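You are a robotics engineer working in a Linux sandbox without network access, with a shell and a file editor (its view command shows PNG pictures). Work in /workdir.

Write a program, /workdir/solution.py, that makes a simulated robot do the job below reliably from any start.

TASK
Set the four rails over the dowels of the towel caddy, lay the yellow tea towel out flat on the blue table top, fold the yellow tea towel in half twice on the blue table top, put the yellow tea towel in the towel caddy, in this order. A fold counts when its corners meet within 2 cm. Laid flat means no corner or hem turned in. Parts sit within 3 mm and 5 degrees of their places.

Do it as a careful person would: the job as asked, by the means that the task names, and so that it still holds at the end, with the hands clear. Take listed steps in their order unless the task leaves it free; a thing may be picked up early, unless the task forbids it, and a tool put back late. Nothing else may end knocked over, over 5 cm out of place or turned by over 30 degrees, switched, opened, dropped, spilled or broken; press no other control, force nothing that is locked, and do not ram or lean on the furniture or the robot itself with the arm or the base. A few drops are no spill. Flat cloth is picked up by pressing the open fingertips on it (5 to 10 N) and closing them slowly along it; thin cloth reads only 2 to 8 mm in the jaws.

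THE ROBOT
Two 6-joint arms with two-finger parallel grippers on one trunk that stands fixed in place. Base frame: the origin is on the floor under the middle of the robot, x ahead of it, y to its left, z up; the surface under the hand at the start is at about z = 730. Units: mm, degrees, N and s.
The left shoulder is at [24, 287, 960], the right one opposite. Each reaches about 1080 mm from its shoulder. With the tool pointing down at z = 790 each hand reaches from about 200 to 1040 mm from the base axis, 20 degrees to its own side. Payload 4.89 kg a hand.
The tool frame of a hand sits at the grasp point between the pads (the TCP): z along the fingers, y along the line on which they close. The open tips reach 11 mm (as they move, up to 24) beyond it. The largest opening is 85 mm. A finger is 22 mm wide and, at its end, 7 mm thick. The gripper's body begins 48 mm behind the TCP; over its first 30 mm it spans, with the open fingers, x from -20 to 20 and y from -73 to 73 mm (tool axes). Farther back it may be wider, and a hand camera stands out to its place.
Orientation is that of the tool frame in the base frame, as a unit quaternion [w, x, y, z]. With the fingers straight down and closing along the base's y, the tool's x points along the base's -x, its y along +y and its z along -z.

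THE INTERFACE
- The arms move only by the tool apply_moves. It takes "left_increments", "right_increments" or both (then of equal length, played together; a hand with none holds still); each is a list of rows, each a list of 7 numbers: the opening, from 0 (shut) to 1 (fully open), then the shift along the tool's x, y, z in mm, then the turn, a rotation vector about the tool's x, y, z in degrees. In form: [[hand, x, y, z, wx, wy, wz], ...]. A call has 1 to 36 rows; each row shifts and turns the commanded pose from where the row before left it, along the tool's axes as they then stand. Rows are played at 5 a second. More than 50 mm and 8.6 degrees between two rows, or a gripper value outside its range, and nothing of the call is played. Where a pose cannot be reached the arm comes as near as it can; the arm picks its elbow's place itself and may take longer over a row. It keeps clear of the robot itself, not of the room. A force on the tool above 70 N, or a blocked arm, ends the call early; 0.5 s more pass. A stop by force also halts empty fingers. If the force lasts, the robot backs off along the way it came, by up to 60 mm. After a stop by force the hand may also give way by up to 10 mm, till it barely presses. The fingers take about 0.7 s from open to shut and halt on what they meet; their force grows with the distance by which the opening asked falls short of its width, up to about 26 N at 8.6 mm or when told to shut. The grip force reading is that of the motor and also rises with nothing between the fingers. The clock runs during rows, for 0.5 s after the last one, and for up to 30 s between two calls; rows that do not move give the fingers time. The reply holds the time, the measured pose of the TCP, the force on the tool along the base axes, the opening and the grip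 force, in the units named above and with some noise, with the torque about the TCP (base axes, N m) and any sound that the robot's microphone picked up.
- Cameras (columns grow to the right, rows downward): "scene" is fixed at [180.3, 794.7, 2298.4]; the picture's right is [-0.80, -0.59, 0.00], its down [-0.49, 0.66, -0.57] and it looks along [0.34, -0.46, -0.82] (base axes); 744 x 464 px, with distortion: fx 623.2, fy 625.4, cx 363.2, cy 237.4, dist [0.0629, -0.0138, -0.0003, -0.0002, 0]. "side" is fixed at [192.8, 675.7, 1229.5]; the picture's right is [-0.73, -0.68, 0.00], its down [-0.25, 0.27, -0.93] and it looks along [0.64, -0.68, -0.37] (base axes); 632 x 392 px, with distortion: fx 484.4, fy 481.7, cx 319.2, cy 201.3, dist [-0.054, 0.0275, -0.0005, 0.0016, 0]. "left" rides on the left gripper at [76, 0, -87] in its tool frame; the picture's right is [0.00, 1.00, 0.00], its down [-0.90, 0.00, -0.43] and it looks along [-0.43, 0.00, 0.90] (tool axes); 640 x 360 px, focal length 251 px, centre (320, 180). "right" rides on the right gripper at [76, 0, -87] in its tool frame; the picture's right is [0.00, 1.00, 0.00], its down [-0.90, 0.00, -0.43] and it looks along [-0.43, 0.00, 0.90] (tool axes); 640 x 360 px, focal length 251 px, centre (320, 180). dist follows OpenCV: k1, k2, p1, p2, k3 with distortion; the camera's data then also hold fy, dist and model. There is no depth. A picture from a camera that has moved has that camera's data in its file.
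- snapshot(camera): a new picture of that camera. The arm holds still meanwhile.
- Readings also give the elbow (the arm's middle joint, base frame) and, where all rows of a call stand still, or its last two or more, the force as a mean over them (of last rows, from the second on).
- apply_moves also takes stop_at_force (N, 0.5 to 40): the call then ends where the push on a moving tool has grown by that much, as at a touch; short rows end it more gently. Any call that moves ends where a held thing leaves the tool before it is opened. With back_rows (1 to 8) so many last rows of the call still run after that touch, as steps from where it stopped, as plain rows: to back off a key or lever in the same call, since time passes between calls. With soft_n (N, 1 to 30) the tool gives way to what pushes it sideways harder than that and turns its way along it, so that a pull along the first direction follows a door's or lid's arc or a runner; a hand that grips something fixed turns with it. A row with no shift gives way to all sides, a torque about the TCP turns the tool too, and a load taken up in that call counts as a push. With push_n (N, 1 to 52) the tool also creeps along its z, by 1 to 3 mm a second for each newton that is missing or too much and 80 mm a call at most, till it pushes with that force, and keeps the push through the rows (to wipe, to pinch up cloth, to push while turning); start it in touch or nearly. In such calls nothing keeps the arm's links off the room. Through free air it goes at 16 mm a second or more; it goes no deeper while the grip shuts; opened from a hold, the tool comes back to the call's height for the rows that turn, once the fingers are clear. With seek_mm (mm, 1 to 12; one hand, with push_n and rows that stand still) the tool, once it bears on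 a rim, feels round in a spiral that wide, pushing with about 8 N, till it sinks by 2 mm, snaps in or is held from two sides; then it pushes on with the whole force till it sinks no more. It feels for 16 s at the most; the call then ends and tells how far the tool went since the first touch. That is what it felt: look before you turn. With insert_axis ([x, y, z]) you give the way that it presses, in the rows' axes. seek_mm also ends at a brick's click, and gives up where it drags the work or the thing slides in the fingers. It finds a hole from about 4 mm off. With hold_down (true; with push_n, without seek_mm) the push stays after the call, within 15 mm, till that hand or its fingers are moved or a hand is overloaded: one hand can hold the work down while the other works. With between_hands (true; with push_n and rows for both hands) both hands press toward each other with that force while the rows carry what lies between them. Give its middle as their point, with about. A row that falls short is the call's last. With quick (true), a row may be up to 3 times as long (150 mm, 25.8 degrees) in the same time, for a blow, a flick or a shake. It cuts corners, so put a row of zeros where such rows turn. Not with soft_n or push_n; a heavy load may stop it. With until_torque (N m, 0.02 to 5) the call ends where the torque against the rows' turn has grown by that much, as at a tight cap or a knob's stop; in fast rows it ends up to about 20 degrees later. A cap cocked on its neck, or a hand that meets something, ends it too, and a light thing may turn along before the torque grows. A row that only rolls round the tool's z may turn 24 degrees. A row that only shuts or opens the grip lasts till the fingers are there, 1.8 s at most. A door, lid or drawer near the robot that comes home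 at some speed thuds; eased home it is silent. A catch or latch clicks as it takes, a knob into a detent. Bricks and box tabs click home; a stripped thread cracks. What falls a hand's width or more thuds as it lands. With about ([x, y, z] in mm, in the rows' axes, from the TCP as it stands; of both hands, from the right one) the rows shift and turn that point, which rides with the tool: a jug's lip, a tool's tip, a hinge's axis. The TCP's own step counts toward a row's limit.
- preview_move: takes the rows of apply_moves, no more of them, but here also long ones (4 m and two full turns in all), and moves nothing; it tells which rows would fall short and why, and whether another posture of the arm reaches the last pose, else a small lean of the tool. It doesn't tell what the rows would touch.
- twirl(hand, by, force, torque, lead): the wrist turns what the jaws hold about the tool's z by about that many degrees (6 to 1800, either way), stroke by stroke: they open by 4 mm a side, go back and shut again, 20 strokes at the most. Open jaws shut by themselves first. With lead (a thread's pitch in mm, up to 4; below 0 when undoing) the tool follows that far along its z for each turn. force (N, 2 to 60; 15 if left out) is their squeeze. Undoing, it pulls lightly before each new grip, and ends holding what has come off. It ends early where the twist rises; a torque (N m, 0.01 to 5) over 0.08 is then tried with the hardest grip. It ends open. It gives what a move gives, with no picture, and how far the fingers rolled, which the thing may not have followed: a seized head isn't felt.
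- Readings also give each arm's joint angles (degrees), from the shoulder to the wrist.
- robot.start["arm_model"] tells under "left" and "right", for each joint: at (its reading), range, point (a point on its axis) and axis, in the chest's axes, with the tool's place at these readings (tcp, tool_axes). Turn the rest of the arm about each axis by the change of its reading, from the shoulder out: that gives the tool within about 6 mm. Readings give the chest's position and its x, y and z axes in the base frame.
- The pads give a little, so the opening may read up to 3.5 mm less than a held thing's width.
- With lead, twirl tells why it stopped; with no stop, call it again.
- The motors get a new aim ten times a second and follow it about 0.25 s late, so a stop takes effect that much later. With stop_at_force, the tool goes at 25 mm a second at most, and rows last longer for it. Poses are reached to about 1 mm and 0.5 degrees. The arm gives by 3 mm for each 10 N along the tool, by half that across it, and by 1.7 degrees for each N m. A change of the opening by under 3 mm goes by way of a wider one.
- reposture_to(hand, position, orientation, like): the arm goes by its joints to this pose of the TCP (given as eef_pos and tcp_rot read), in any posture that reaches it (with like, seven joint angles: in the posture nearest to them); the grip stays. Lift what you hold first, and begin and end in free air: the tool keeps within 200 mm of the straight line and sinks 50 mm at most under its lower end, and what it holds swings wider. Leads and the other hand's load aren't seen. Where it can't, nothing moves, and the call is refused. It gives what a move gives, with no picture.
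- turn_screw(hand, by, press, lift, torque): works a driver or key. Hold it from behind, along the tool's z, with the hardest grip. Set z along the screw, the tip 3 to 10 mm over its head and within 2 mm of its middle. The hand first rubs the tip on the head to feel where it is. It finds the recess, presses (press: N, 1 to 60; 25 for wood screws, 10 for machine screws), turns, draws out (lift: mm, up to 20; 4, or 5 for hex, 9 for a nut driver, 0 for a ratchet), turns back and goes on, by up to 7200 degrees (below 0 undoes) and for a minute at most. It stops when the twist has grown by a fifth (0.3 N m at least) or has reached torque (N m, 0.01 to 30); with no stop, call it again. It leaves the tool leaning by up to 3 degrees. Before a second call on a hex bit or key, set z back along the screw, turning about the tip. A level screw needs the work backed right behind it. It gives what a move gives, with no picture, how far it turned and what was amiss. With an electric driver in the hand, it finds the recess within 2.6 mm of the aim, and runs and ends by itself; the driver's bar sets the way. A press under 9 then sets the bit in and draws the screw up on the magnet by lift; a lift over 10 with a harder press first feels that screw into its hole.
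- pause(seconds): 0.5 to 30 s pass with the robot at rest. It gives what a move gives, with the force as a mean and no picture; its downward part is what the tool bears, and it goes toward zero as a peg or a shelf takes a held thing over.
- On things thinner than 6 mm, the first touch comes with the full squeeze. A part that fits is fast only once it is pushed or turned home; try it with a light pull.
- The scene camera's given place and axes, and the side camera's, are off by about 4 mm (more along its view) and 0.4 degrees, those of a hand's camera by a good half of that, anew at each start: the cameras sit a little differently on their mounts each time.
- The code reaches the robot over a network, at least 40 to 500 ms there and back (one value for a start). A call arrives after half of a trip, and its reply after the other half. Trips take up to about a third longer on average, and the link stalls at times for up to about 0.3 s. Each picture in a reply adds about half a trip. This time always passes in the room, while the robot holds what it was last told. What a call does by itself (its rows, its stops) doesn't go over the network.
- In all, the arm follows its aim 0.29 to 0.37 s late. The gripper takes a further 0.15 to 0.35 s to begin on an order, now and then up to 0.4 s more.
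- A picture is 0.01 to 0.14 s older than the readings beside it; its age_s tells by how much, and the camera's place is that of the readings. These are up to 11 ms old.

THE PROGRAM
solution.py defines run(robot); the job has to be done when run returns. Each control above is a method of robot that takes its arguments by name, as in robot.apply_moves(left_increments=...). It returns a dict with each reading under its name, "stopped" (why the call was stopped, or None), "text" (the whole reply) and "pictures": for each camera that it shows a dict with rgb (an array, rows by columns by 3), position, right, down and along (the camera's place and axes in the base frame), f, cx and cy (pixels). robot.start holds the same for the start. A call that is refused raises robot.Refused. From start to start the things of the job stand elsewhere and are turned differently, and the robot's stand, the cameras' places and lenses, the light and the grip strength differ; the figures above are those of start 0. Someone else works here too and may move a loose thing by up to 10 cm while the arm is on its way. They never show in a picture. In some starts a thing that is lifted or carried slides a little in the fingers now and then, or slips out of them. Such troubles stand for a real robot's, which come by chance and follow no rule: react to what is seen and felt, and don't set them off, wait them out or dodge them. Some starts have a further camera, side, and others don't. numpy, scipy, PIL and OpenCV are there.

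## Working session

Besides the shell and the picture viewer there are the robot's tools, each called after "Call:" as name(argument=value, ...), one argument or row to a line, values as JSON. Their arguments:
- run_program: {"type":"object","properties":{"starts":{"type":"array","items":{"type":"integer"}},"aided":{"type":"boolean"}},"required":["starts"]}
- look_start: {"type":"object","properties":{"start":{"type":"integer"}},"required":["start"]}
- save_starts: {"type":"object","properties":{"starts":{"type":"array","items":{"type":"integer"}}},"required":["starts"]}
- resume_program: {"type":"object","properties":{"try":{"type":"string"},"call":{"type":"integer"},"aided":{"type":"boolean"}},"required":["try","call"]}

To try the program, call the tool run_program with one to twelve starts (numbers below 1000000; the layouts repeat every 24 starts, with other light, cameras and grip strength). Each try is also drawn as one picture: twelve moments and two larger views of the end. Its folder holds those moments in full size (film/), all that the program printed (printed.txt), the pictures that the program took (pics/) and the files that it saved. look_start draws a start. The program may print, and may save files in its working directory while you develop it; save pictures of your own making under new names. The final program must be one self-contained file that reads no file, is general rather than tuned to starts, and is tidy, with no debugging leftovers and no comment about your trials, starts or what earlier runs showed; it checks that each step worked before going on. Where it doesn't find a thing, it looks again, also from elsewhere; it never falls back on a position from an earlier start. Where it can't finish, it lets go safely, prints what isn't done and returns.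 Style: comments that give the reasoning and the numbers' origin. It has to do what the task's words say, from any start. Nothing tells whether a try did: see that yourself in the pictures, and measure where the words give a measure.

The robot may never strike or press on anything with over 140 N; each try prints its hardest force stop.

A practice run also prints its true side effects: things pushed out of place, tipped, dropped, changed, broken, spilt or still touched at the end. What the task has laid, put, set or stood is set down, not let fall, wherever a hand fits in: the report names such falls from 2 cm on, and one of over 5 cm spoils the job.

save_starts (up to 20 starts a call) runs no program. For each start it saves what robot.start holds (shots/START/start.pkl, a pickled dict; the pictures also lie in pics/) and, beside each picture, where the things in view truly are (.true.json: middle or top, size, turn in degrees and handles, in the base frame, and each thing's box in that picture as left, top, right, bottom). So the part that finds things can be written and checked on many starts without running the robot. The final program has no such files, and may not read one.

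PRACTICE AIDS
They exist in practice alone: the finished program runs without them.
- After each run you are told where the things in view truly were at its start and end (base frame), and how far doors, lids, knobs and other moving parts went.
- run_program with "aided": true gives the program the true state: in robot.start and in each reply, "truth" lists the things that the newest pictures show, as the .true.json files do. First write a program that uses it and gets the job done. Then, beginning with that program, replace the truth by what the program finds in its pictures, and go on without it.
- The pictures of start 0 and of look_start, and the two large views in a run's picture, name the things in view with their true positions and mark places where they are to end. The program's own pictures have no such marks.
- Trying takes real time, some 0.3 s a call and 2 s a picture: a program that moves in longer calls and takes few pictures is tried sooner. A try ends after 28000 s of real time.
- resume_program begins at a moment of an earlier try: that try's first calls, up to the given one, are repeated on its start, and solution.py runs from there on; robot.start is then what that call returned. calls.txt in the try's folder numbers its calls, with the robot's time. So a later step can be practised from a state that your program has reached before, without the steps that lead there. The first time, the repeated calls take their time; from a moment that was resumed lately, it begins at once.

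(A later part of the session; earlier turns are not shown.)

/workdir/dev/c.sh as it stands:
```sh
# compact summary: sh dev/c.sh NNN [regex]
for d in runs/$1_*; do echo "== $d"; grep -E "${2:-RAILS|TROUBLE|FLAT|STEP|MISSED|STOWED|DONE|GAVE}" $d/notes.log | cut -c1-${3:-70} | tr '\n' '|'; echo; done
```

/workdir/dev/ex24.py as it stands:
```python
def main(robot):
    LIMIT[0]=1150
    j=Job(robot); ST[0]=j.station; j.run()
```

Call:
run_program(
  starts=[49,50,51,52,53,54,55,56,57,58,59,60],
  aided=true,
)

```text
start 49: the program ran to its end; ended at 1150 s after 528 calls; force stops 0; side effects: tc towel is still touched; picture: runs/051_start49/film.png
truly, at the start (base frame, mm): caddy rail middle [797.0, -193.0, 750.0], turned 0.0 degrees; caddy rail middle [757.0, -230.0, 750.0], turned -2.0 degrees; caddy rail middle [775.0, -413.0, 750.0], turned -39.0 degrees; caddy rail middle [794.0, -295.0, 750.0], turned -1.0 degrees; yellow tea towel middle [823.0, 409.0, 753.0], its own corners [[873.0, 494.0, 731.0], [917.0, 377.0, 732.0], [849.0, 350.0, 805.0], [769.0, 504.0, 731.0]], 23% lying open; blue table top top [860.0, 110.0, 730.0], turned -90.0 degrees; towel caddy top [785.0, -25.0, 742.0], turned -90.0 degrees; towel caddy middle [785.0, -25.0, 743.0], turned -90.0 degrees; caddy leaflet middle [1044.0, -80.0, 870.0], turned -90.0 degrees
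truly, at the end (base frame, mm): caddy rail middle [953.0, -68.0, 762.0], turned 87.0 degrees; caddy rail middle [653.0, -55.0, 762.0], turned 87.0 degrees; caddy rail middle [798.0, -178.0, 762.0], turned -2.0 degrees; caddy rail middle [808.0, 54.0, 762.0], turned -3.0 degrees; yellow tea towel middle [704.0, 237.0, 1118.0], its own corners [[757.0, 311.0, 1196.0], [661.0, 187.0, 873.0], [690.0, 189.0, 874.0], [676.0, 283.0, 1250.0]], 9% lying open; blue table top top [860.0, 110.0, 730.0], turned -90.0 degrees; towel caddy top [803.0, -62.0, 742.0], turned -93.0 degrees; towel caddy middle [803.0, -62.0, 743.0], turned -93.0 degrees
folding: right hand out of reach, approached as far as the arm can: row 3 (row 3: joint 3 at its end (1 is at the shoulder); short by 3.0 mm and 1.0 degrees)
folding: the towel does not lie folded inside the caddy
spreading: two opposite corners were not found 513

start 50: the program ran to its end; ended at 1153 s after 570 calls; force stops 1, the hardest at 73 N; side effects: none; picture: runs/051_start50/film.png
truly, at the start (base frame, mm): caddy rail middle [828.0, -200.0, 750.0], turned -1.0 degrees; caddy rail middle [716.0, -438.0, 750.0], turned 167.0 degrees; caddy rail middle [762.0, -257.0, 750.0], turned -10.0 degrees; caddy rail middle [782.0, -336.0, 750.0], turned 168.0 degrees; yellow tea towel middle [746.0, 408.0, 753.0], its own corners [[792.0, 498.0, 731.0], [849.0, 373.0, 732.0], [791.0, 370.0, 792.0], [696.0, 488.0, 734.0]], 22% lying open; blue table top top [860.0, 110.0, 730.0], turned -90.0 degrees; towel caddy top [785.0, -25.0, 742.0], turned -90.0 degrees; towel caddy middle [785.0, -25.0, 743.0], turned -90.0 degrees
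truly, at the end (base frame, mm): caddy rail middle [933.0, -51.0, 762.0], turned 87.0 degrees; caddy rail middle [777.0, -160.0, 762.0], turned 177.0 degrees; caddy rail middle [633.0, -37.0, 762.0], turned 87.0 degrees; caddy rail middle [787.0, 71.0, 762.0], turned 177.0 degrees; yellow tea towel middle [702.0, 372.0, 732.0], its own corners [[620.0, 620.0, 731.0], [627.0, 122.0, 731.0], [635.0, 121.0, 733.0], [616.0, 616.0, 733.0]], 51% lying open; blue table top top [860.0, 110.0, 730.0], turned -90.0 degrees; towel caddy top [782.0, -44.0, 742.0], turned -93.0 degrees; tea towel middle [350.0, -768.0, 915.0], its own corners [[191.0, -643.0, 913.0], [193.0, -648.0, 915.0], [199.0, -647.0, 916.0], [204.0, -648.0, 918.0]], 26% lying open
folding: stopped in row 6 (right hand): the force on the tool passed its limit at 73 N (the readings are from after the stop); the commanded pose is now the measured one
spreading: two opposite corners were not found 369
spreading: two opposite corners were not found 440

start 51: the program ran to its end; ended at 1151 s after 500 calls; force stops 1, the hardest at 82 N; side effects: none; picture: runs/051_start51/film.png
truly, at the start (base frame, mm): caddy rail middle [764.0, -191.0, 750.0], turned 4.0 degrees; caddy rail middle [722.0, -240.0, 750.0], turned 4.0 degrees; caddy rail middle [755.0, -308.0, 750.0], turned 2.0 degrees; caddy rail middle [826.0, -392.0, 750.0], turned 24.0 degrees; yellow tea towel middle [740.0, 403.0, 752.0], its own corners [[803.0, 478.0, 731.0], [820.0, 350.0, 732.0], [771.0, 357.0, 791.0], [727.0, 498.0, 736.0]], 21% lying open; blue table top top [860.0, 110.0, 730.0], turned -90.0 degrees; towel caddy top [785.0, -25.0, 742.0], turned -90.0 degrees; towel caddy middle [785.0,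 -25.0, 743.0], turned -90.0 degrees; caddy leaflet middle [1044.0, -80.0, 870.0], turned -90.0 degrees
truly, at the end (base frame, mm): caddy rail middle [936.0, -39.0, 762.0], turned 88.0 degrees; caddy rail middle [636.0, -31.0, 762.0], turned 89.0 degrees; caddy rail middle [789.0, 80.0, 762.0], turned -2.0 degrees; caddy rail middle [783.0, -151.0, 762.0], turned -2.0 degrees; yellow tea towel middle [707.0, 388.0, 726.0], its own corners [[578.0, 636.0, 686.0], [570.0, 149.0, 674.0], [878.0, 140.0, 732.0], [889.0, 627.0, 731.0]], 87% lying open; blue table top top [860.0, 110.0, 730.0], turned -90.0 degrees; towel caddy top [786.0, -36.0, 742.0], turned -92.0 degrees; caddy leaflet middle [1044.0, -80.0, 870.0], turned -90.0 degrees; towel caddy middle [786.0, -36.0, 743.0], turned -92.0 degrees
rails: stopped in row 9 (right hand): the held thing left the tool; the commanded pose is now the 42
rails: stopped in row 9 (right hand): the held thing left the tool; the commanded pose is now the 103
folding: stopped in row 6 (right hand): the force on the tool passed its limit at 82 N (the readings are from after the stop); the commanded pose is now the measured one
spreading: two opposite corners were not found 402

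start 52: the program ran to its end; ended at 808 s after 352 calls; force stops 0; side effects: none; picture: runs/051_start52/film.png
truly, at the start (base frame, mm): caddy rail middle [730.0, -300.0, 750.0], turned -1.0 degrees; caddy rail middle [717.0, -343.0, 750.0], turned -2.0 degrees; caddy rail middle [775.0, -382.0, 750.0], turned 0.0 degrees; caddy rail middle [799.0, -451.0, 750.0], turned 9.0 degrees; yellow tea towel middle [811.0, 307.0, 754.0], its own corners [[888.0, 382.0, 731.0], [885.0, 245.0, 731.0], [824.0, 245.0, 803.0], [783.0, 405.0, 731.0]], 22% lying open; blue table top top [860.0, 10.0, 730.0], turned -90.0 degrees; towel caddy top [785.0, -125.0, 742.0], turned -90.0 degrees; towel caddy middle [785.0, -125.0, 743.0], turned -90.0 degrees
truly, at the end (base frame, mm): caddy rail middle [933.0, -126.0, 762.0], turned 90.0 degrees; caddy rail middle [633.0, -125.0, 762.0], turned 90.0 degrees; caddy rail middle [784.0, -9.0, 762.0], turned 0.0 degrees; caddy rail middle [783.0, -241.0, 762.0], turned 0.0 degrees; yellow tea towel middle [783.0, -128.0, 746.0], its own corners [[899.0, -209.0, 743.0], [899.0, -213.0, 751.0], [906.0, -212.0, 745.0], [894.0, -212.0, 744.0]], 27% lying open; blue table top top [860.0, 10.0, 730.0], turned -90.0 degrees; towel caddy top [784.0, -125.0, 742.0], turned -90.0 degrees
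The rails are set, and the towel lies folded in the caddy.

start 53: the program ran to its end; ended at 1152 s after 548 calls; force stops 0; side effects: tc towel is still touched; picture: runs/051_start53/film.png
truly, at the start (base frame, mm): caddy rail middle [771.0, -194.0, 750.0], turned -3.0 degrees; caddy rail middle [822.0, -276.0, 750.0], turned -8.0 degrees; caddy rail middle [709.0, -325.0, 750.0], turned -179.0 degrees; caddy rail middle [843.0, -412.0, 750.0], turned 25.0 degrees; yellow tea towel middle [841.0, 341.0, 753.0], its own corners [[927.0, 387.0, 731.0], [903.0, 262.0, 731.0], [837.0, 311.0, 803.0], [865.0, 443.0, 742.0]], 22% lying open; blue table top top [860.0, 110.0, 730.0], turned -90.0 degrees; towel caddy top [785.0, -25.0, 742.0], turned -90.0 degrees; towel caddy middle [785.0, -25.0, 743.0], turned -90.0 degrees
truly, at the end (base frame, mm): caddy rail middle [960.0, -10.0, 762.0], turned 91.0 degrees; caddy rail middle [660.0, -13.0, 762.0], turned 91.0 degrees; caddy rail middle [809.0, 104.0, 762.0], turned -179.0 degrees; caddy rail middle [811.0, -127.0, 762.0], turned 1.0 degrees; yellow tea towel middle [712.0, 380.0, 727.0], its own corners [[579.0, 608.0, 674.0], [584.0, 161.0, 730.0], [893.0, 241.0, 731.0], [875.0, 625.0, 731.0]], 80% lying open; blue table top top [860.0, 110.0, 730.0], turned -90.0 degrees; towel caddy top [810.0, -12.0, 742.0], turned -89.0 degrees; towel caddy middle [810.0, -12.0, 743.0], turned -89.0 degrees; caddy leaflet middle [1051.0, -79.0, 870.0], turned -89.0 degrees
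folding: the towel does not lie folded inside the caddy
spreading: the towel is not in the fingers 321
spreading: the hanging corner could not be gripped 390

start 54: the program ran to its end; ended at 649 s after 324 calls; force stops 0; side effects: none; picture: runs/051_start54/film.png
truly, at the start (base frame, mm): caddy rail middle [724.0, -284.0, 750.0], turned 1.0 degrees; caddy rail middle [775.0, -337.0, 750.0], turned -6.0 degrees; caddy rail middle [831.0, -519.0, 750.0], turned -16.0 degrees; caddy rail middle [728.0, -422.0, 750.0], turned -179.0 degrees; yellow tea towel middle [826.0, 244.0, 753.0], its own corners [[912.0, 294.0, 731.0], [894.0, 168.0, 732.0], [830.0, 199.0, 795.0], [841.0, 345.0, 747.0]], 22% lying open; blue table top top [860.0, 10.0, 730.0], turned -90.0 degrees; towel caddy top [785.0, -125.0, 742.0], turned -90.0 degrees; towel caddy middle [785.0, -125.0, 743.0], turned -90.0 degrees; caddy leaflet middle [1044.0, -180.0, 870.0], turned -90.0 degrees
truly, at the end (base frame, mm): caddy rail middle [937.0, -125.0, 762.0], turned 90.0 degrees; caddy rail middle [637.0, -125.0, 762.0], turned 90.0 degrees; caddy rail middle [787.0, -242.0, 762.0], turned 0.0 degrees; caddy rail middle [786.0, -10.0, 762.0], turned 180.0 degrees; yellow tea towel middle [788.0, -139.0, 746.0], its own corners [[908.0, -217.0, 748.0], [916.0, -210.0, 745.0], [916.0, -210.0, 743.0], [910.0, -215.0, 749.0]], 26% lying open; blue table top top [860.0, 10.0, 730.0], turned -90.0 degrees; towel caddy top [786.0, -126.0, 742.0], turned -90.0 degrees
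The rails are set, and the towel lies folded in the caddy.

start 55: the program ran to its end; ended at 867 s after 426 calls; force stops 0; side effects: none; picture: runs/051_start55/film.png
truly, at the start (base frame, mm): caddy rail middle [750.0, -297.0, 750.0], turned 0.0 degrees; caddy rail middle [737.0, -444.0, 750.0], turned -11.0 degrees; caddy rail middle [799.0, -368.0, 750.0], turned -1.0 degrees; caddy rail middle [776.0, -545.0, 750.0], turned 159.0 degrees; yellow tea towel middle [736.0, 253.0, 754.0], its own corners [[816.0, 306.0, 731.0], [786.0, 169.0, 734.0], [709.0, 203.0, 818.0], [745.0, 370.0, 737.0]], 21% lying open; blue table top top [860.0, 10.0, 730.0], turned -90.0 degrees; towel caddy top [785.0, -125.0, 742.0], turned -90.0 degrees; towel caddy middle [785.0, -125.0, 743.0], turned -90.0 degrees
truly, at the end (base frame, mm): caddy rail middle [936.0, -126.0, 762.0], turned 91.0 degrees; caddy rail middle [786.0, -10.0, 762.0], turned 0.0 degrees; caddy rail middle [636.0, -128.0, 762.0], turned 91.0 degrees; caddy rail middle [786.0, -243.0, 762.0], turned -180.0 degrees; yellow tea towel middle [787.0, -130.0, 746.0], its own corners [[908.0, -209.0, 744.0], [898.0, -218.0, 751.0], [900.0, -216.0, 752.0], [909.0, -208.0, 743.0]], 26% lying open; blue table top top [860.0, 10.0, 730.0], turned -90.0 degrees; towel caddy top [786.0, -127.0, 742.0], turned -90.0 degrees
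rails: stopped in row 12 (right hand): the held thing left the tool; the commanded pose is now th 64
rails: stopped in row 8 (right hand): the held thing left the tool; the commanded pose is now the 129
rails: the rail has left the fingers 145
The rails are set, and the towel lies folded in the caddy.

start 56: the program ran to its end; ended at 1152 s after 515 calls; force stops 0; side effects: tc towel is still touched; picture: runs/051_start56/film.png
truly, at the start (base frame, mm): caddy rail middle [827.0, -186.0, 750.0], turned 1.0 degrees; caddy rail middle [795.0, -247.0, 750.0], turned -4.0 degrees; caddy rail middle [730.0, -318.0, 750.0], turned 1.0 degrees; caddy rail middle [789.0, -458.0, 750.0], turned -15.0 degrees; yellow tea towel middle [732.0, 377.0, 753.0], its own corners [[800.0, 449.0, 731.0], [814.0, 323.0, 732.0], [761.0, 324.0, 798.0], [709.0, 472.0, 732.0]], 21% lying open; blue table top top [860.0, 110.0, 730.0], turned -90.0 degrees; towel caddy top [785.0, -25.0, 742.0], turned -90.0 degrees; towel caddy middle [785.0, -25.0, 743.0], turned -90.0 degrees
truly, at the end (base frame, mm): caddy rail middle [950.0, -60.0, 762.0], turned 87.0 degrees; caddy rail middle [650.0, -43.0, 762.0], turned 87.0 degrees; caddy rail middle [806.0, 64.0, 762.0], turned -3.0 degrees; caddy rail middle [793.0, -167.0, 762.0], turned -3.0 degrees; yellow tea towel middle [765.0, 263.0, 734.0], its own corners [[874.0, 350.0, 731.0], [894.0, 340.0, 735.0], [895.0, 334.0, 734.0], [866.0, 353.0, 739.0]], 27% lying open; blue table top top [860.0, 110.0, 730.0], turned -90.0 degrees; towel caddy top [800.0, -52.0, 742.0], turned -93.0 degrees; towel caddy middle [800.0, -52.0, 743.0], turned -93.0 degrees; tea towel middle [350.0, -768.0, 915.0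], its own corners [[191.0, -643.0, 913.0], [193.0, -648.0, 915.0], [199.0, -647.0, 916.0], [204.0, -648.0, 918.0]], 26% lying open
folding: right hand out of reach, approached as far as the arm can: row 3 (row 3: joint 3 at its end (1 is at the shoulder); short by 4.0 mm and 1.0 degrees)
spreading: the towel has been pulled out of the fingers 370

start 57: the program ran to its end; ended at 630 s after 303 calls; force stops 0; side effects: none; picture: runs/051_start57/film.png
truly, at the start (base frame, mm): caddy rail middle [724.0, -273.0, 750.0], turned 0.0 degrees; caddy rail middle [777.0, -321.0, 750.0], turned -1.0 degrees; caddy rail middle [722.0, -541.0, 750.0], turned 4.0 degrees; caddy rail middle [719.0, -453.0, 750.0], turned -3.0 degrees; yellow tea towel middle [803.0, 351.0, 754.0], its own corners [[843.0, 431.0, 760.0], [879.0, 282.0, 731.0], [827.0, 300.0, 798.0], [780.0, 453.0, 731.0]], 21% lying open; blue table top top [860.0, 10.0, 730.0], turned -90.0 degrees; towel caddy top [785.0, -125.0, 742.0], turned -90.0 degrees; towel caddy middle [785.0, -125.0, 743.0], turned -90.0 degrees; caddy leaflet middle [1044.0, -180.0, 870.0], turned -90.0 degrees
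truly, at the end (base frame, mm): caddy rail middle [936.0, -126.0, 762.0], turned 90.0 degrees; caddy rail middle [635.0, -125.0, 762.0], turned 90.0 degrees; caddy rail middle [785.0, -241.0, 762.0], turned 0.0 degrees; caddy rail middle [785.0, -10.0, 762.0], turned 0.0 degrees; yellow tea towel middle [779.0, -125.0, 746.0], its own corners [[900.0, -213.0, 745.0], [887.0, -216.0, 746.0], [888.0, -213.0, 752.0], [900.0, -213.0, 743.0]], 26% lying open; blue table top top [860.0, 10.0, 730.0], turned -90.0 degrees; towel caddy top [785.0, -125.0, 742.0], turned -90.0 degrees
The rails are set, and the towel lies folded in the caddy.

start 58: the program ran to its end; ended at 1151 s after 494 calls; force stops 0; side effects: none; picture: runs/051_start58/film.png
truly, at the start (base frame, mm): caddy rail middle [774.0, -433.0, 750.0], turned -36.0 degrees; caddy rail middle [796.0, -192.0, 750.0], turned 180.0 degrees; caddy rail middle [806.0, -250.0, 750.0], turned 6.0 degrees; caddy rail middle [872.0, -322.0, 750.0], turned 3.0 degrees; yellow tea towel middle [848.0, 404.0, 754.0], its own corners [[930.0, 455.0, 731.0], [913.0, 323.0, 734.0], [864.0, 378.0, 782.0], [854.0, 518.0, 731.0]], 22% lying open; blue table top top [860.0, 110.0, 730.0], turned -90.0 degrees; towel caddy top [785.0, -25.0, 742.0], turned -90.0 degrees; towel caddy middle [785.0, -25.0, 743.0], turned -90.0 degrees; caddy leaflet middle [1046.0, -81.0, 870.0], turned -90.0 degrees
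truly, at the end (base frame, mm): caddy rail middle [790.0, -148.0, 762.0], turned -1.0 degrees; caddy rail middle [943.0, -35.0, 762.0], turned -92.0 degrees; caddy rail middle [643.0, -28.0, 762.0], turned 89.0 degrees; caddy rail middle [796.0, 84.0, 762.0], turned -1.0 degrees; yellow tea towel middle [758.0, 284.0, 733.0], its own corners [[870.0, 366.0, 734.0], [868.0, 384.0, 733.0], [871.0, 379.0, 731.0], [862.0, 377.0, 741.0]], 26% lying open; blue table top top [860.0, 110.0, 730.0], turned -90.0 degrees; towel caddy top [793.0, -32.0, 742.0], turned -91.0 degrees; tea towel middle [350.0, -768.0, 915.0], its own corners [[191.0, -643.0, 913.0], [193.0, -648.0, 915.0], [199.0, -647.0, 916.0], [204.0, -648.0, 918.0]], 26% lying open; towel caddy middle [793.0, -32.0, 743.0], turned -91.0 degrees
spreading: stopped in row 9 (right hand): the held thing left the tool; the commanded pose is now the 341

start 59: the program ran to its end; ended at 1153 s after 552 calls; force stops 0; side effects: tc towel is still touched; picture: runs/051_start59/film.png
truly, at the start (base frame, mm): caddy rail middle [722.0, -422.0, 750.0], turned -7.0 degrees; caddy rail middle [873.0, -634.0, 750.0], turned 171.0 degrees; caddy rail middle [803.0, -486.0, 750.0], turned -1.0 degrees; caddy rail middle [881.0, -564.0, 750.0], turned 8.0 degrees; yellow tea towel middle [815.0, 98.0, 753.0], its own corners [[890.0, 169.0, 731.0], [897.0, 36.0, 732.0], [846.0, 59.0, 768.0], [785.0, 202.0, 731.0]], 25% lying open; blue table top top [860.0, -90.0, 730.0], turned -90.0 degrees; towel caddy top [785.0, -225.0, 742.0], turned -90.0 degrees; towel caddy middle [785.0, -225.0, 743.0], turned -90.0 degrees
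truly, at the end (base frame, mm): caddy rail middle [935.0, -225.0, 762.0], turned 90.0 degrees; caddy rail middle [786.0, -341.0, 762.0], turned -180.0 degrees; caddy rail middle [636.0, -224.0, 762.0], turned 90.0 degrees; caddy rail middle [786.0, -109.0, 762.0], turned 0.0 degrees; yellow tea towel middle [778.0, 190.0, 732.0], its own corners [[621.0, 443.0, 732.0], [608.0, -48.0, 734.0], [960.0, -54.0, 736.0], [933.0, 439.0, 737.0]], 96% lying open; blue table top top [860.0, -90.0, 730.0], turned -90.0 degrees; towel caddy top [785.0, -225.0, 742.0], turned -90.0 degrees; towel caddy middle [785.0, -225.0, 743.0], turned -90.0 degrees; caddy leaflet middle [1050.0, -267.0, 870.0], turned -89.0 degrees
rails: stopped in row 8 (right hand): the held thing left the tool; the commanded pose is now the 92
spreading: the towel has been pulled out of the fingers 254
folding: the hands met something

start 60: the program ran to its end; ended at 1152 s after 532 calls; force stops 0; side effects: tc towel is still touched; picture: runs/051_start60/film.png
truly, at the start (base frame, mm): caddy rail middle [815.0, -192.0, 750.0], turned 4.0 degrees; caddy rail middle [794.0, -253.0, 750.0], turned -1.0 degrees; caddy rail middle [731.0, -440.0, 750.0], turned -174.0 degrees; caddy rail middle [762.0, -330.0, 750.0], turned -160.0 degrees; yellow tea towel middle [755.0, 417.0, 755.0], its own corners [[835.0, 474.0, 731.0], [829.0, 348.0, 731.0], [769.0, 369.0, 806.0], [758.0, 518.0, 731.0]], 22% lying open; blue table top top [860.0, 110.0, 730.0], turned -90.0 degrees; towel caddy top [785.0, -25.0, 742.0], turned -90.0 degrees; towel caddy middle [785.0, -25.0, 743.0], turned -90.0 degrees
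truly, at the end (base frame, mm): caddy rail middle [961.0, -67.0, 762.0], turned 88.0 degrees; caddy rail middle [661.0, -59.0, 762.0], turned 88.0 degrees; caddy rail middle [809.0, -179.0, 762.0], turned 179.0 degrees; caddy rail middle [815.0, 52.0, 762.0], turned 178.0 degrees; yellow tea towel middle [711.0, 220.0, 1199.0], its own corners [[757.0, 186.0, 1276.0], [689.0, 262.0, 955.0], [661.0, 249.0, 956.0], [792.0, 243.0, 1316.0]], 9% lying open; blue table top top [860.0, 110.0, 730.0], turned -90.0 degrees; towel caddy top [811.0, -63.0, 742.0], turned -91.0 degrees
folding: the towel's corners do not meet
folding: right hand out of reach, approached as far as the arm can: row 3 (row 3: joint 3 at its end (1 is at the shoulder); short by 14.0 mm and 6.0 degrees)
```

```bash
cd /workdir; sh dev/c.sh 051 "RAILS|TROUBLE|FLAT|STEP|MISSED|STOWED|DONE|GAVE|byrails" 48 | sed 's/byrails/B/g; s/\.[0-9]*//g; s/  */ /g'; cat > dev/g.sh <<'E'
# moves of a run between two calls: sh dev/g.sh runs/dir a b
python3 - "$@" <<'P'
import sys,re
s,a,b=sys.argv[1],int(sys.argv[2]),int(sys.argv[3])
for l in open(s+'/moves.log'):
    m=re.search(r'\] \S+ \S+ (\S+) (\d+) ',l)
    if m and a<=int(m[2])<=b and (len(sys.argv)<5 or l.startswith(sys.argv[4])): print(l[:135].rstrip())
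P
E
```

```text
== runs/051_start49
[56] B [786 -23 -0|[76] B [786 -23 -0|[98] B [785 -23 0|[117] RAILS 211|[119] B [785 -22 0|[208] FLAT 428|[208] STEP first_fold|[234] STEP second_fold|[250] TROUBLE right hand out of reach, approache|[260] B [803 -60 -2|[344] FLAT 754|[344] STEP first_fold|[370] STEP second_fold|[398] B [802 -60 -2|[402] STEP stow|[422] STOWED -13|[422] TROUBLE the towel does not lie folded insi|[430] B [802 -60 -2|[513] TROUBLE two opposite corners were not foun|
== runs/051_start50
[56] B [785 -26 0|[78] B [785 -26 -0|[101] B [783 -25 -0|[121] RAILS 196|[123] B [783 -25 -0|[227] FLAT 434|[227] STEP first_fold|[253] STEP second_fold|[269] TROUBLE stopped in row 6 (right hand): the|[279] B [782 -45 -2|[369] TROUBLE two opposite corners were not foun|[440] TROUBLE two opposite corners were not foun|[554] FLAT 1099|[554] STEP first_fold|
== runs/051_start51
[72] B [784 -24 -0|[95] B [784 -25 -0|[109] B [784 -26 -0|[133] B [783 -25 -0|[153] RAILS 289|[155] B [782 -25 -0|[259] FLAT 568|[259] STEP first_fold|[285] STEP second_fold|[301] TROUBLE stopped in row 6 (right hand): the|[311] B [785 -35 -1|[402] TROUBLE two opposite corners were not foun|
== runs/051_start52
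[57] B [ 783 -125 -0|[79] B [ 783 -125 -0|[101] B [ 783 -124 -0|[122] RAILS 226|[124] B [ 782 -125 -0|[260] FLAT 561|[260] STEP first_fold|[286] STEP second_fold|[314] B [ 782 -125 -0|[318] STEP stow|[338] STOWED -17|[340] B [ 782 -125 -0|[348] DONE 800|
== runs/051_start53
[54] B [785 -24 0|[77] B [785 -25 0|[103] B [785 -22 0|[123] RAILS 224|[125] B [784 -23 0|[223] FLAT 463|[223] STEP first_fold|[249] STEP second_fold|[277] B [809 -10 0|[281] STEP stow|[301] STOWED 12|[301] TROUBLE the towel does not lie folded insi|[309] B [810 -10 0|[321] TROUBLE the towel is not in the fingers|[390] TROUBLE the hanging corner could not be gr|
== runs/051_start54
[56] B [ 786 -124 -0|[81] B [ 786 -125 0|[103] B [ 786 -125 -0|[125] RAILS 216|[127] B [ 786 -125 0|[232] FLAT 436|[232] STEP first_fold|[258] STEP second_fold|[286] B [ 786 -125 0|[290] STEP stow|[310] STOWED -0|[312] B [ 786 -125 -0|[320] DONE 643|
== runs/051_start55
[56] B [ 786 -127 0|[70] B [ 787 -128 0|[91] B [ 787 -127 0|[122] B [ 787 -127 0|[135] B [ 787 -127 0|[151] B [ 787 -127 0|[172] B [ 786 -127 0|[195] B [ 786 -126 0|[214] RAILS 390|[216] B [ 786 -126 0|[334] FLAT 649|[334] STEP first_fold|[360] STEP second_fold|[388] B [ 787 -127 0|[392] STEP stow|[412] STOWED -14|[414] B [ 786 -127 0|[422] DONE 860|
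== runs/051_start56
[56] B [785 -26 -0|[77] B [786 -26 -0|[102] B [783 -26 -0|[124] RAILS 218|[126] B [782 -26 -1|[231] FLAT 473|[231] STEP first_fold|[257] STEP second_fold|[273] TROUBLE right hand out of reach, approache|[283] B [800 -51 -3|[370] TROUBLE the towel has been pulled out of t|[467] FLAT 1024|[467] STEP first_fold|[493] STEP second_fold|
== runs/051_start57
[54] B [ 785 -126 -0|[77] B [ 785 -126 -0|[100] B [ 785 -126 -0|[121] RAILS 193|[123] B [ 785 -125 -0|[211] FLAT 407|[211] STEP first_fold|[237] STEP second_fold|[265] B [ 785 -125 -0|[269] STEP stow|[289] STOWED -10|[291] B [ 785 -125 -0|[299] DONE 624|
== runs/051_start58
[56] B [785 -25 -0|[78] B [785 -25 -0|[96] B [784 -25 -0|[116] RAILS 201|[118] B [783 -25 -0|[341] TROUBLE stopped in row 9 (right hand): the|[450] FLAT 1024|[450] STEP first_fold|[476] STEP second_fold|
== runs/051_start59
[59] B [ 784 -224 -0|[83] B [ 784 -223 -0|[98] B [ 784 -224 -0|[119] B [ 784 -223 -0|[150] B [ 784 -223 -0|[172] B [ 785 -224 -0|[192] RAILS 313|[194] B [ 784 -223 -0|[254] TROUBLE the towel has been pulled out of t|[344] FLAT 667|[344] STEP first_fold|[370] STEP second_fold|[398] B [ 784 -224 -0|[402] STEP stow|[416] TROUBLE the hands met something|[426] B [ 785 -224 -0|[546] FLAT 1132|[546] STEP first_fold|
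== runs/051_start60
[53] B [784 -25 -0|[75] B [783 -25 -0|[98] B [783 -25 -0|[117] RAILS 186|[119] B [783 -25 -0|[221] FLAT 414|[221] STEP first_fold|[247] STEP second_fold|[267] TROUBLE the towel's corners do not meet|[275] B [812 -24 -1|[450] FLAT 954|[450] STEP first_fold|[476] STEP second_fold|[492] TROUBLE right hand out of reach, approache|[502] B [810 -63 -1|
```

```bash
cd /workdir && echo 50; sh dev/g.sh runs/051_start50 258 269 right; echo 49; sh dev/g.sh runs/051_start49 240 250 right; echo 53;  sh dev/g.sh runs/051_start53 255 268 right; echo 59; sh dev/g.sh runs/051_start59 412 416; sed -n '/^\[402\] SEEN/,/^\[416/p' runs/051_start59/notes.log | cut -c1-170
```

```text
50
right 0.4 [554.5 198.4 723. ] [553.5, 199.9, 723.4] [-0.2, 0.6, 0.4] 73.6 0.1 516.3 260
right 0.4 [593.5 198.4 725. ] [593.7, 197.6, 724.5] [-0.8, 0.8, 0.3] 73.6 0.0 517.7 261
right 0.4 [592.5 198.4 774. ] [592.6, 197.5, 773.1] [0.0, 0.6, 0.6] 73.6 0.0 520.6 262
right 0.5 [561.5 195.3 751.7] [561.5, 193.7, 751.6] [-0.7, 0.3, 0.1] 2.2 32.8 523.3 263
right 0.6 [616.  195.3 992.8] [616.7, 193.9, 992.4] [-0.1, -0.7, -0.3] 2.2 32.8 527.2 264
right 0.6 [793.5 195.6 836.4] [793.5, 195.3, 835.1] [0.0, -0.9, -0.4] 2.2 33.0 531.1 266
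right 2.8 [844.1 185.3 757.1] [844.0, 188.6, 773.0] [0.1, 1.2, -1.4] 2.2 32.7 533.4 269 stopped in row 6 (right hand): the force on the
49
right 0.3 [553.1 203.5 723. ] [553.9, 203.8, 719.8] [-0.3, -0.4, 0.4] 74.5 0.3 516.5 241
right 0.3 [592.1 203.5 725. ] [591.6, 203.8, 725.6] [-0.3, 0.8, -0.3] 74.0 0.0 518.2 242
right 0.3 [591.1 203.5 774. ] [590.3, 203.8, 774.8] [-0.3, -1.0, 0.3] 74.0 0.1 521.2 243
right 0.1 [560.1 200.4 751.7] [559.8, 200.3, 752.8] [0.1, 0.3, -0.1] 2.7 10.7 524.1 244
right 0.3 [614.6 200.4 992.8] [614.0, 200.5, 993.0] [-0.3, -0.4, 0.4] 2.7 10.7 527.9 245
right 0.4 [798.9 201.2 835.1] [798.6, 199.7, 835.1] [-0.1, -0.3, 0.3] 2.7 11.3 532.4 247
right 4.6 [851.3 195.9 757.1] [852.1, 198.2, 772.9] [-7.6, 3.6, 31.1] 2.7 11.1 535.2 249
right 12.1 [878.3 198.2 878.2] [874.4, 200.7, 780.4] [-14.5, -3.5, 47.0] 18.5 0.1 538.8 250
53
right 0.5 [553.4 201.1 723. ] [555.8, 200.8, 722.1] [-0.1, -0.2, -0.8] 75.0 0.1 554.5 256
right 0.5 [592.4 201.1 725. ] [591.9, 200.9, 724.6] [-0.1, -0.1, 0.9] 75.0 0.0 555.9 257
right 0.5 [591.4 201.1 774. ] [589.7, 200.9, 774.1] [-0.6, -0.1, 0.6] 75.0 0.0 559.0 258
right 0.9 [560.5 198.  751.7] [559.4, 197.8, 752.7] [0.9, 0.7, 3.8] 2.5 34.4 561.9 259
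right 0.6 [614.9 198.  992.8] [612.4, 196.1, 992.1] [0.5, -0.8, -0.7] 2.5 33.2 565.9 260
right 0.8 [799.9 185.1 836.4] [798.8, 183.9, 835.9] [0.9, 0.1, 0.0] 2.5 34.2 570.5 262
right 0.8 [852.2 178.1 757.1] [852.5, 180.7, 759.5] [-0.3, 1.3, 4.3] 2.5 34.0 573.1 264
right 0.7 [880.1 180.2 866.2] [879.4, 178.8, 864.7] [1.3, 0.5, 0.3] 19.4 0.1 576.2 265
right 0.7 [880.1 180.2 930. ] [879.2, 178.8, 928.8] [0.8, 0.1, 0.2] 19.4 0.1 577.4 266
right 0.7 [ 560. -430. 1060.] [556.6, -434.4, 1051.7] [0.9, 0.0, -0.5] 19.4 0.0 581.3 267
59
left 0.1 [557.6 229.5 751.7] [554.7, 231.4, 752.4] [0.8, 0.5, 1.5] 4.2 30.9 836.6 412
right 0.7 [557.6  64.7 751.7] [558.6, 68.3, 753.4] [1.7, -0.3, 7.9] 4.3 30.9 836.6 412
left 0.3 [ 642.1  229.5 1052.8] [643.4, 228.3, 1050.6] [0.2, 0.2, 0.4] 3.6 31.0 840.1 413
right 0.3 [ 642.1   64.7 1052.8] [639.1, 65.9, 1048.3] [1.0, 0.2, -1.1] 4.3 30.9 840.1 413
left 0.2 [ 804.5 -142.5  857.8] [805.1, -143.2, 856.7] [0.5, 0.0, -0.2] 3.6 30.6 849.0 415
right 0.2 [ 804.1 -307.3  857.8] [801.2, -307.7, 852.4] [-0.6, 0.0, -0.9] 4.3 30.9 849.0 415
left 0.5 [ 864.7 -140.   779.4] [864.5, -140.6, 781.5] [-1.1, 0.4, 0.4] 3.6 31.3 854.2 416 stopped in row 21 (right hand): the force on
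right 0.5 [ 868.1 -307.5  780.8] [863.6, -305.1, 784.9] [-2.5, 0.9, 5.7] 4.7 30.2 854.2 416 stopped in row 21 (right hand): the force o
[402] SEEN box [731. 143.] 180.0 [250. 190.] area 0.26 slack 9.6 bl 7.4 xmin 606 hem [173, 176, 248, 248] 1
[402] TRUE  [[610,53,731],[606,62,737],[608,61,736],[611,51,732]] 0.27 747.0 [2, 12, 2, 11]
[402] STEP stow
[408] ends {'left': 240, 'right': 54}
[408] TRUE edge [[564,55,714],[555,64,725],[557,64,723],[564,55,717]] 0.26 747.0 [3, 17, 3, 13]
[412] overhang 4 6 [4.2, 4.3] [array([0.8, 0.5, 1.5]), array([ 1.7, -0.3,  7.9])]
[416] TROUBLE the hands met something
```

```bash
cd /workdir && wc -l dev/p*.py dev/xlib.py dev/ex24.py && cat dev/p6_fold.py
```

```text
  188 dev/p1_motion.py
  249 dev/p2_vision.py
  344 dev/p3_rails.py
  160 dev/p4_outline.py
  471 dev/p5_towel.py
  129 dev/p6_fold.py
   64 dev/p7_job.py
   92 dev/xlib.py
    3 dev/ex24.py
 1700 total


# ---------------------------------------------------------------- folding and putting away

STRIP = TOWEL / [1, 2]
PACKET = TOWEL / 2


class Folder:
    """Folds the flat towel, long hem to long hem and then end to end, and lays it in the caddy."""

    def __init__(self, cloth):
        self.cloth, self.arms, self.station = cloth, cloth.arms, cloth.station

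    def fold(self, flat):
        """Both folds; returns the outline of the packet."""
        self.attempt(self.first_fold, flat, TOWEL)
        strip = self.measure(STRIP)
        for _ in range(3):
            if abs(wrap(strip.box()[1], 180)) > 12:
                self.swing_strip(strip)
                strip = self.measure(STRIP)
        self.attempt(self.second_fold, strip, STRIP)
        return self.measure(PACKET)

    def put_away(self, packet):
        self.swing_packet(packet)
        self.station.park("left")
        self.station.find_caddy()
        self.attempt(self.stow, self.measure(PACKET), PACKET)
        self.station.park("left")
        caddy = self.station.caddy
        stowed = Outline(self.station.look("right", caddy[:2] + [60, 0], 450), self.cloth.top, BOARD_TOP + 8)
        beyond = (np.abs((stowed.rim - caddy[:2]) @ rotation2(caddy[2])) - BOARD / 2 + RAIL_THICK).max()
        SHOW(self.station.view("right"), stowed); REP(stowed); NOTE("STOWED", round(beyond, 1))
        if beyond > 8 or stowed.area < 0.65 * PACKET.prod():
            raise Trouble("the towel does not lie folded inside the caddy")

    def attempt(self, step, outline, size):
        """A missed grip leaves the towel as it was, so the step is tried again after a new look."""
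        for _ in range(3):
            try:
                NOTE("STEP", step.__name__)
                return step(outline)
            except Missed as missed:
                print("folding:", missed); NOTE("MISSED", missed)
                self.cloth.recover()
                outline = self.measure(size)
        raise Trouble("the towel cannot be gripped")

    def measure(self, size):
        """The towel's outline, if it has this size; corners that miss each other make it larger."""
        self.station.park("right")
        outline = self.cloth.survey()
        if np.abs(outline.box()[2] - size).max() > 19:
            raise Trouble("the towel's corners do not meet")
        return outline

    def first_fold(self, flat):
        """Hung from the middles of its short hems, the towel falls into two equal halves."""
        cloth = self.cloth
        far, near = flat.side(1), flat.side(-1)
        middles = (far + near) / 2
        left = unit(middles[0] - middles[1])
        grip = {h: m - 14 * SIDE[h] * left for h, m in zip(HANDS, middles)}
        for h in HANDS:
            cloth.pinch(h, grip[h], heading(-left), opening=52)
        span, (x, y) = np.linalg.norm(grip["left"] - grip["right"]) - 4, middles.mean(0)
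        R = {h: pitched(h, 0, splay=0) for h in HANDS}
        cloth.abreast(y, span, R, (x - cloth.near, 40), (x - cloth.near, 185))
        cloth.iron(cloth.lane, span, R, STRIP[1], STRIP[1] + 12)
        cloth.let_go(*HANDS, away=(30, 0), opening=20)

    def swing_strip(self, strip):
        """Turn the strip by a quarter, so that one end can be taken at the table's edge."""
        cloth = self.cloth
        middle, angle, _ = strip.box()
        angle = wrap(angle - 45, 180) + 45
        goal = np.array([cloth.near + 260, cloth.middle])
        # The fingertips turn with the cloth, or they would twist it. It gets away from the edge early.
        cloth.draw(**{h: [(middle + np.sin(k * np.pi / 2) * (goal - middle) + arm * direction((1 - k) * angle), -k * angle)
                          for k in np.linspace(0, 1, 7)] for h, arm in (("left", 90), ("right", -160))})

    def second_fold(self, strip):
        """Take the near end and carry it over to the far one."""
        cloth, arms = self.cloth, self.arms
        y, span = cloth.take_near_side(strip, layers=2, overhang=21)
        cloth.lift_near_side(y, span, (-50, 130, 35), (-70, 225, 20), (30, 240, 0))
        ends = cloth.outline(self.station.view("left")).side(1)
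        left = unit(ends[0] - ends[1])
        ahead = -across(left)
        NOTE("far", ends.round().tolist()); TRUTH("arc2")
        R = {h: turn(UP, heading(ahead)) @ pitched(h, 0) for h in HANDS}

        def toward(corner, *way):
            goal = {"left": corner - INSET * left, "right": corner - (INSET + span) * left}
            arms.follow({h: [cloth.reach(h, goal[h] - short * ahead, z, R[h], axis=R[h][:, 1]) for short, z in way] for h in HANDS},
                        step=20, rest=1)

        toward(ends[0], (140, 170), (85, 85))
        # The lower half may have been drawn along on the way, so its corner is found once more.
        corner = cloth.outline(self.station.view("left")).corner(ahead + 0.6 * left).tip
        NOTE("far", corner.round()); TRUTH("arc2")
        toward(corner if np.linalg.norm(corner - ends[0]) < 60 else ends[0], (33, 14))
        cloth.let_go(*HANDS, away=30 * ahead, opening=19)

    def swing_packet(self, packet):
        """Turn the packet's open end to the table's edge: held there, none of its four layers can shift."""
        cloth = self.cloth
        middle, angle, _ = packet.box()
        by = 180 - wrap(angle, 180)
        turning = np.array([cloth.near + 165, cloth.middle])
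        cloth.draw(opening=FULL_OPENING, left=[(middle, -90), (turning, -80), (turning, by - 90), (turning - [15, 40], by - 90)])

    def stow(self, packet):
        """Draw the packet into the caddy over its near rail."""
        cloth, caddy = self.cloth, self.station.caddy
        y, span = cloth.take_near_side(packet, layers=4, overhang=28)
        cloth.lift_near_side(y, span, (60, 300, 0))
        along = direction(caddy[2])

        def over_caddy(*way, **options):
            cloth.carry(**{h: [(caddy[:2] + x * along + SIDE[h] * span / 2 * across(along), z, turn(UP, caddy[2]) @ pitched(h, 0)) for x, z in way]
                           for h in HANDS}, **options)

        over_caddy((-140, 300), (-180, 300), (-180, 240), (-110, 205), (20, 105), step=20)
        over_caddy((84, 28), step=5, guarded=True)
        TRUTH("down", "left")
        cloth.let_go(*HANDS, away=28 * along, opening=20)
```

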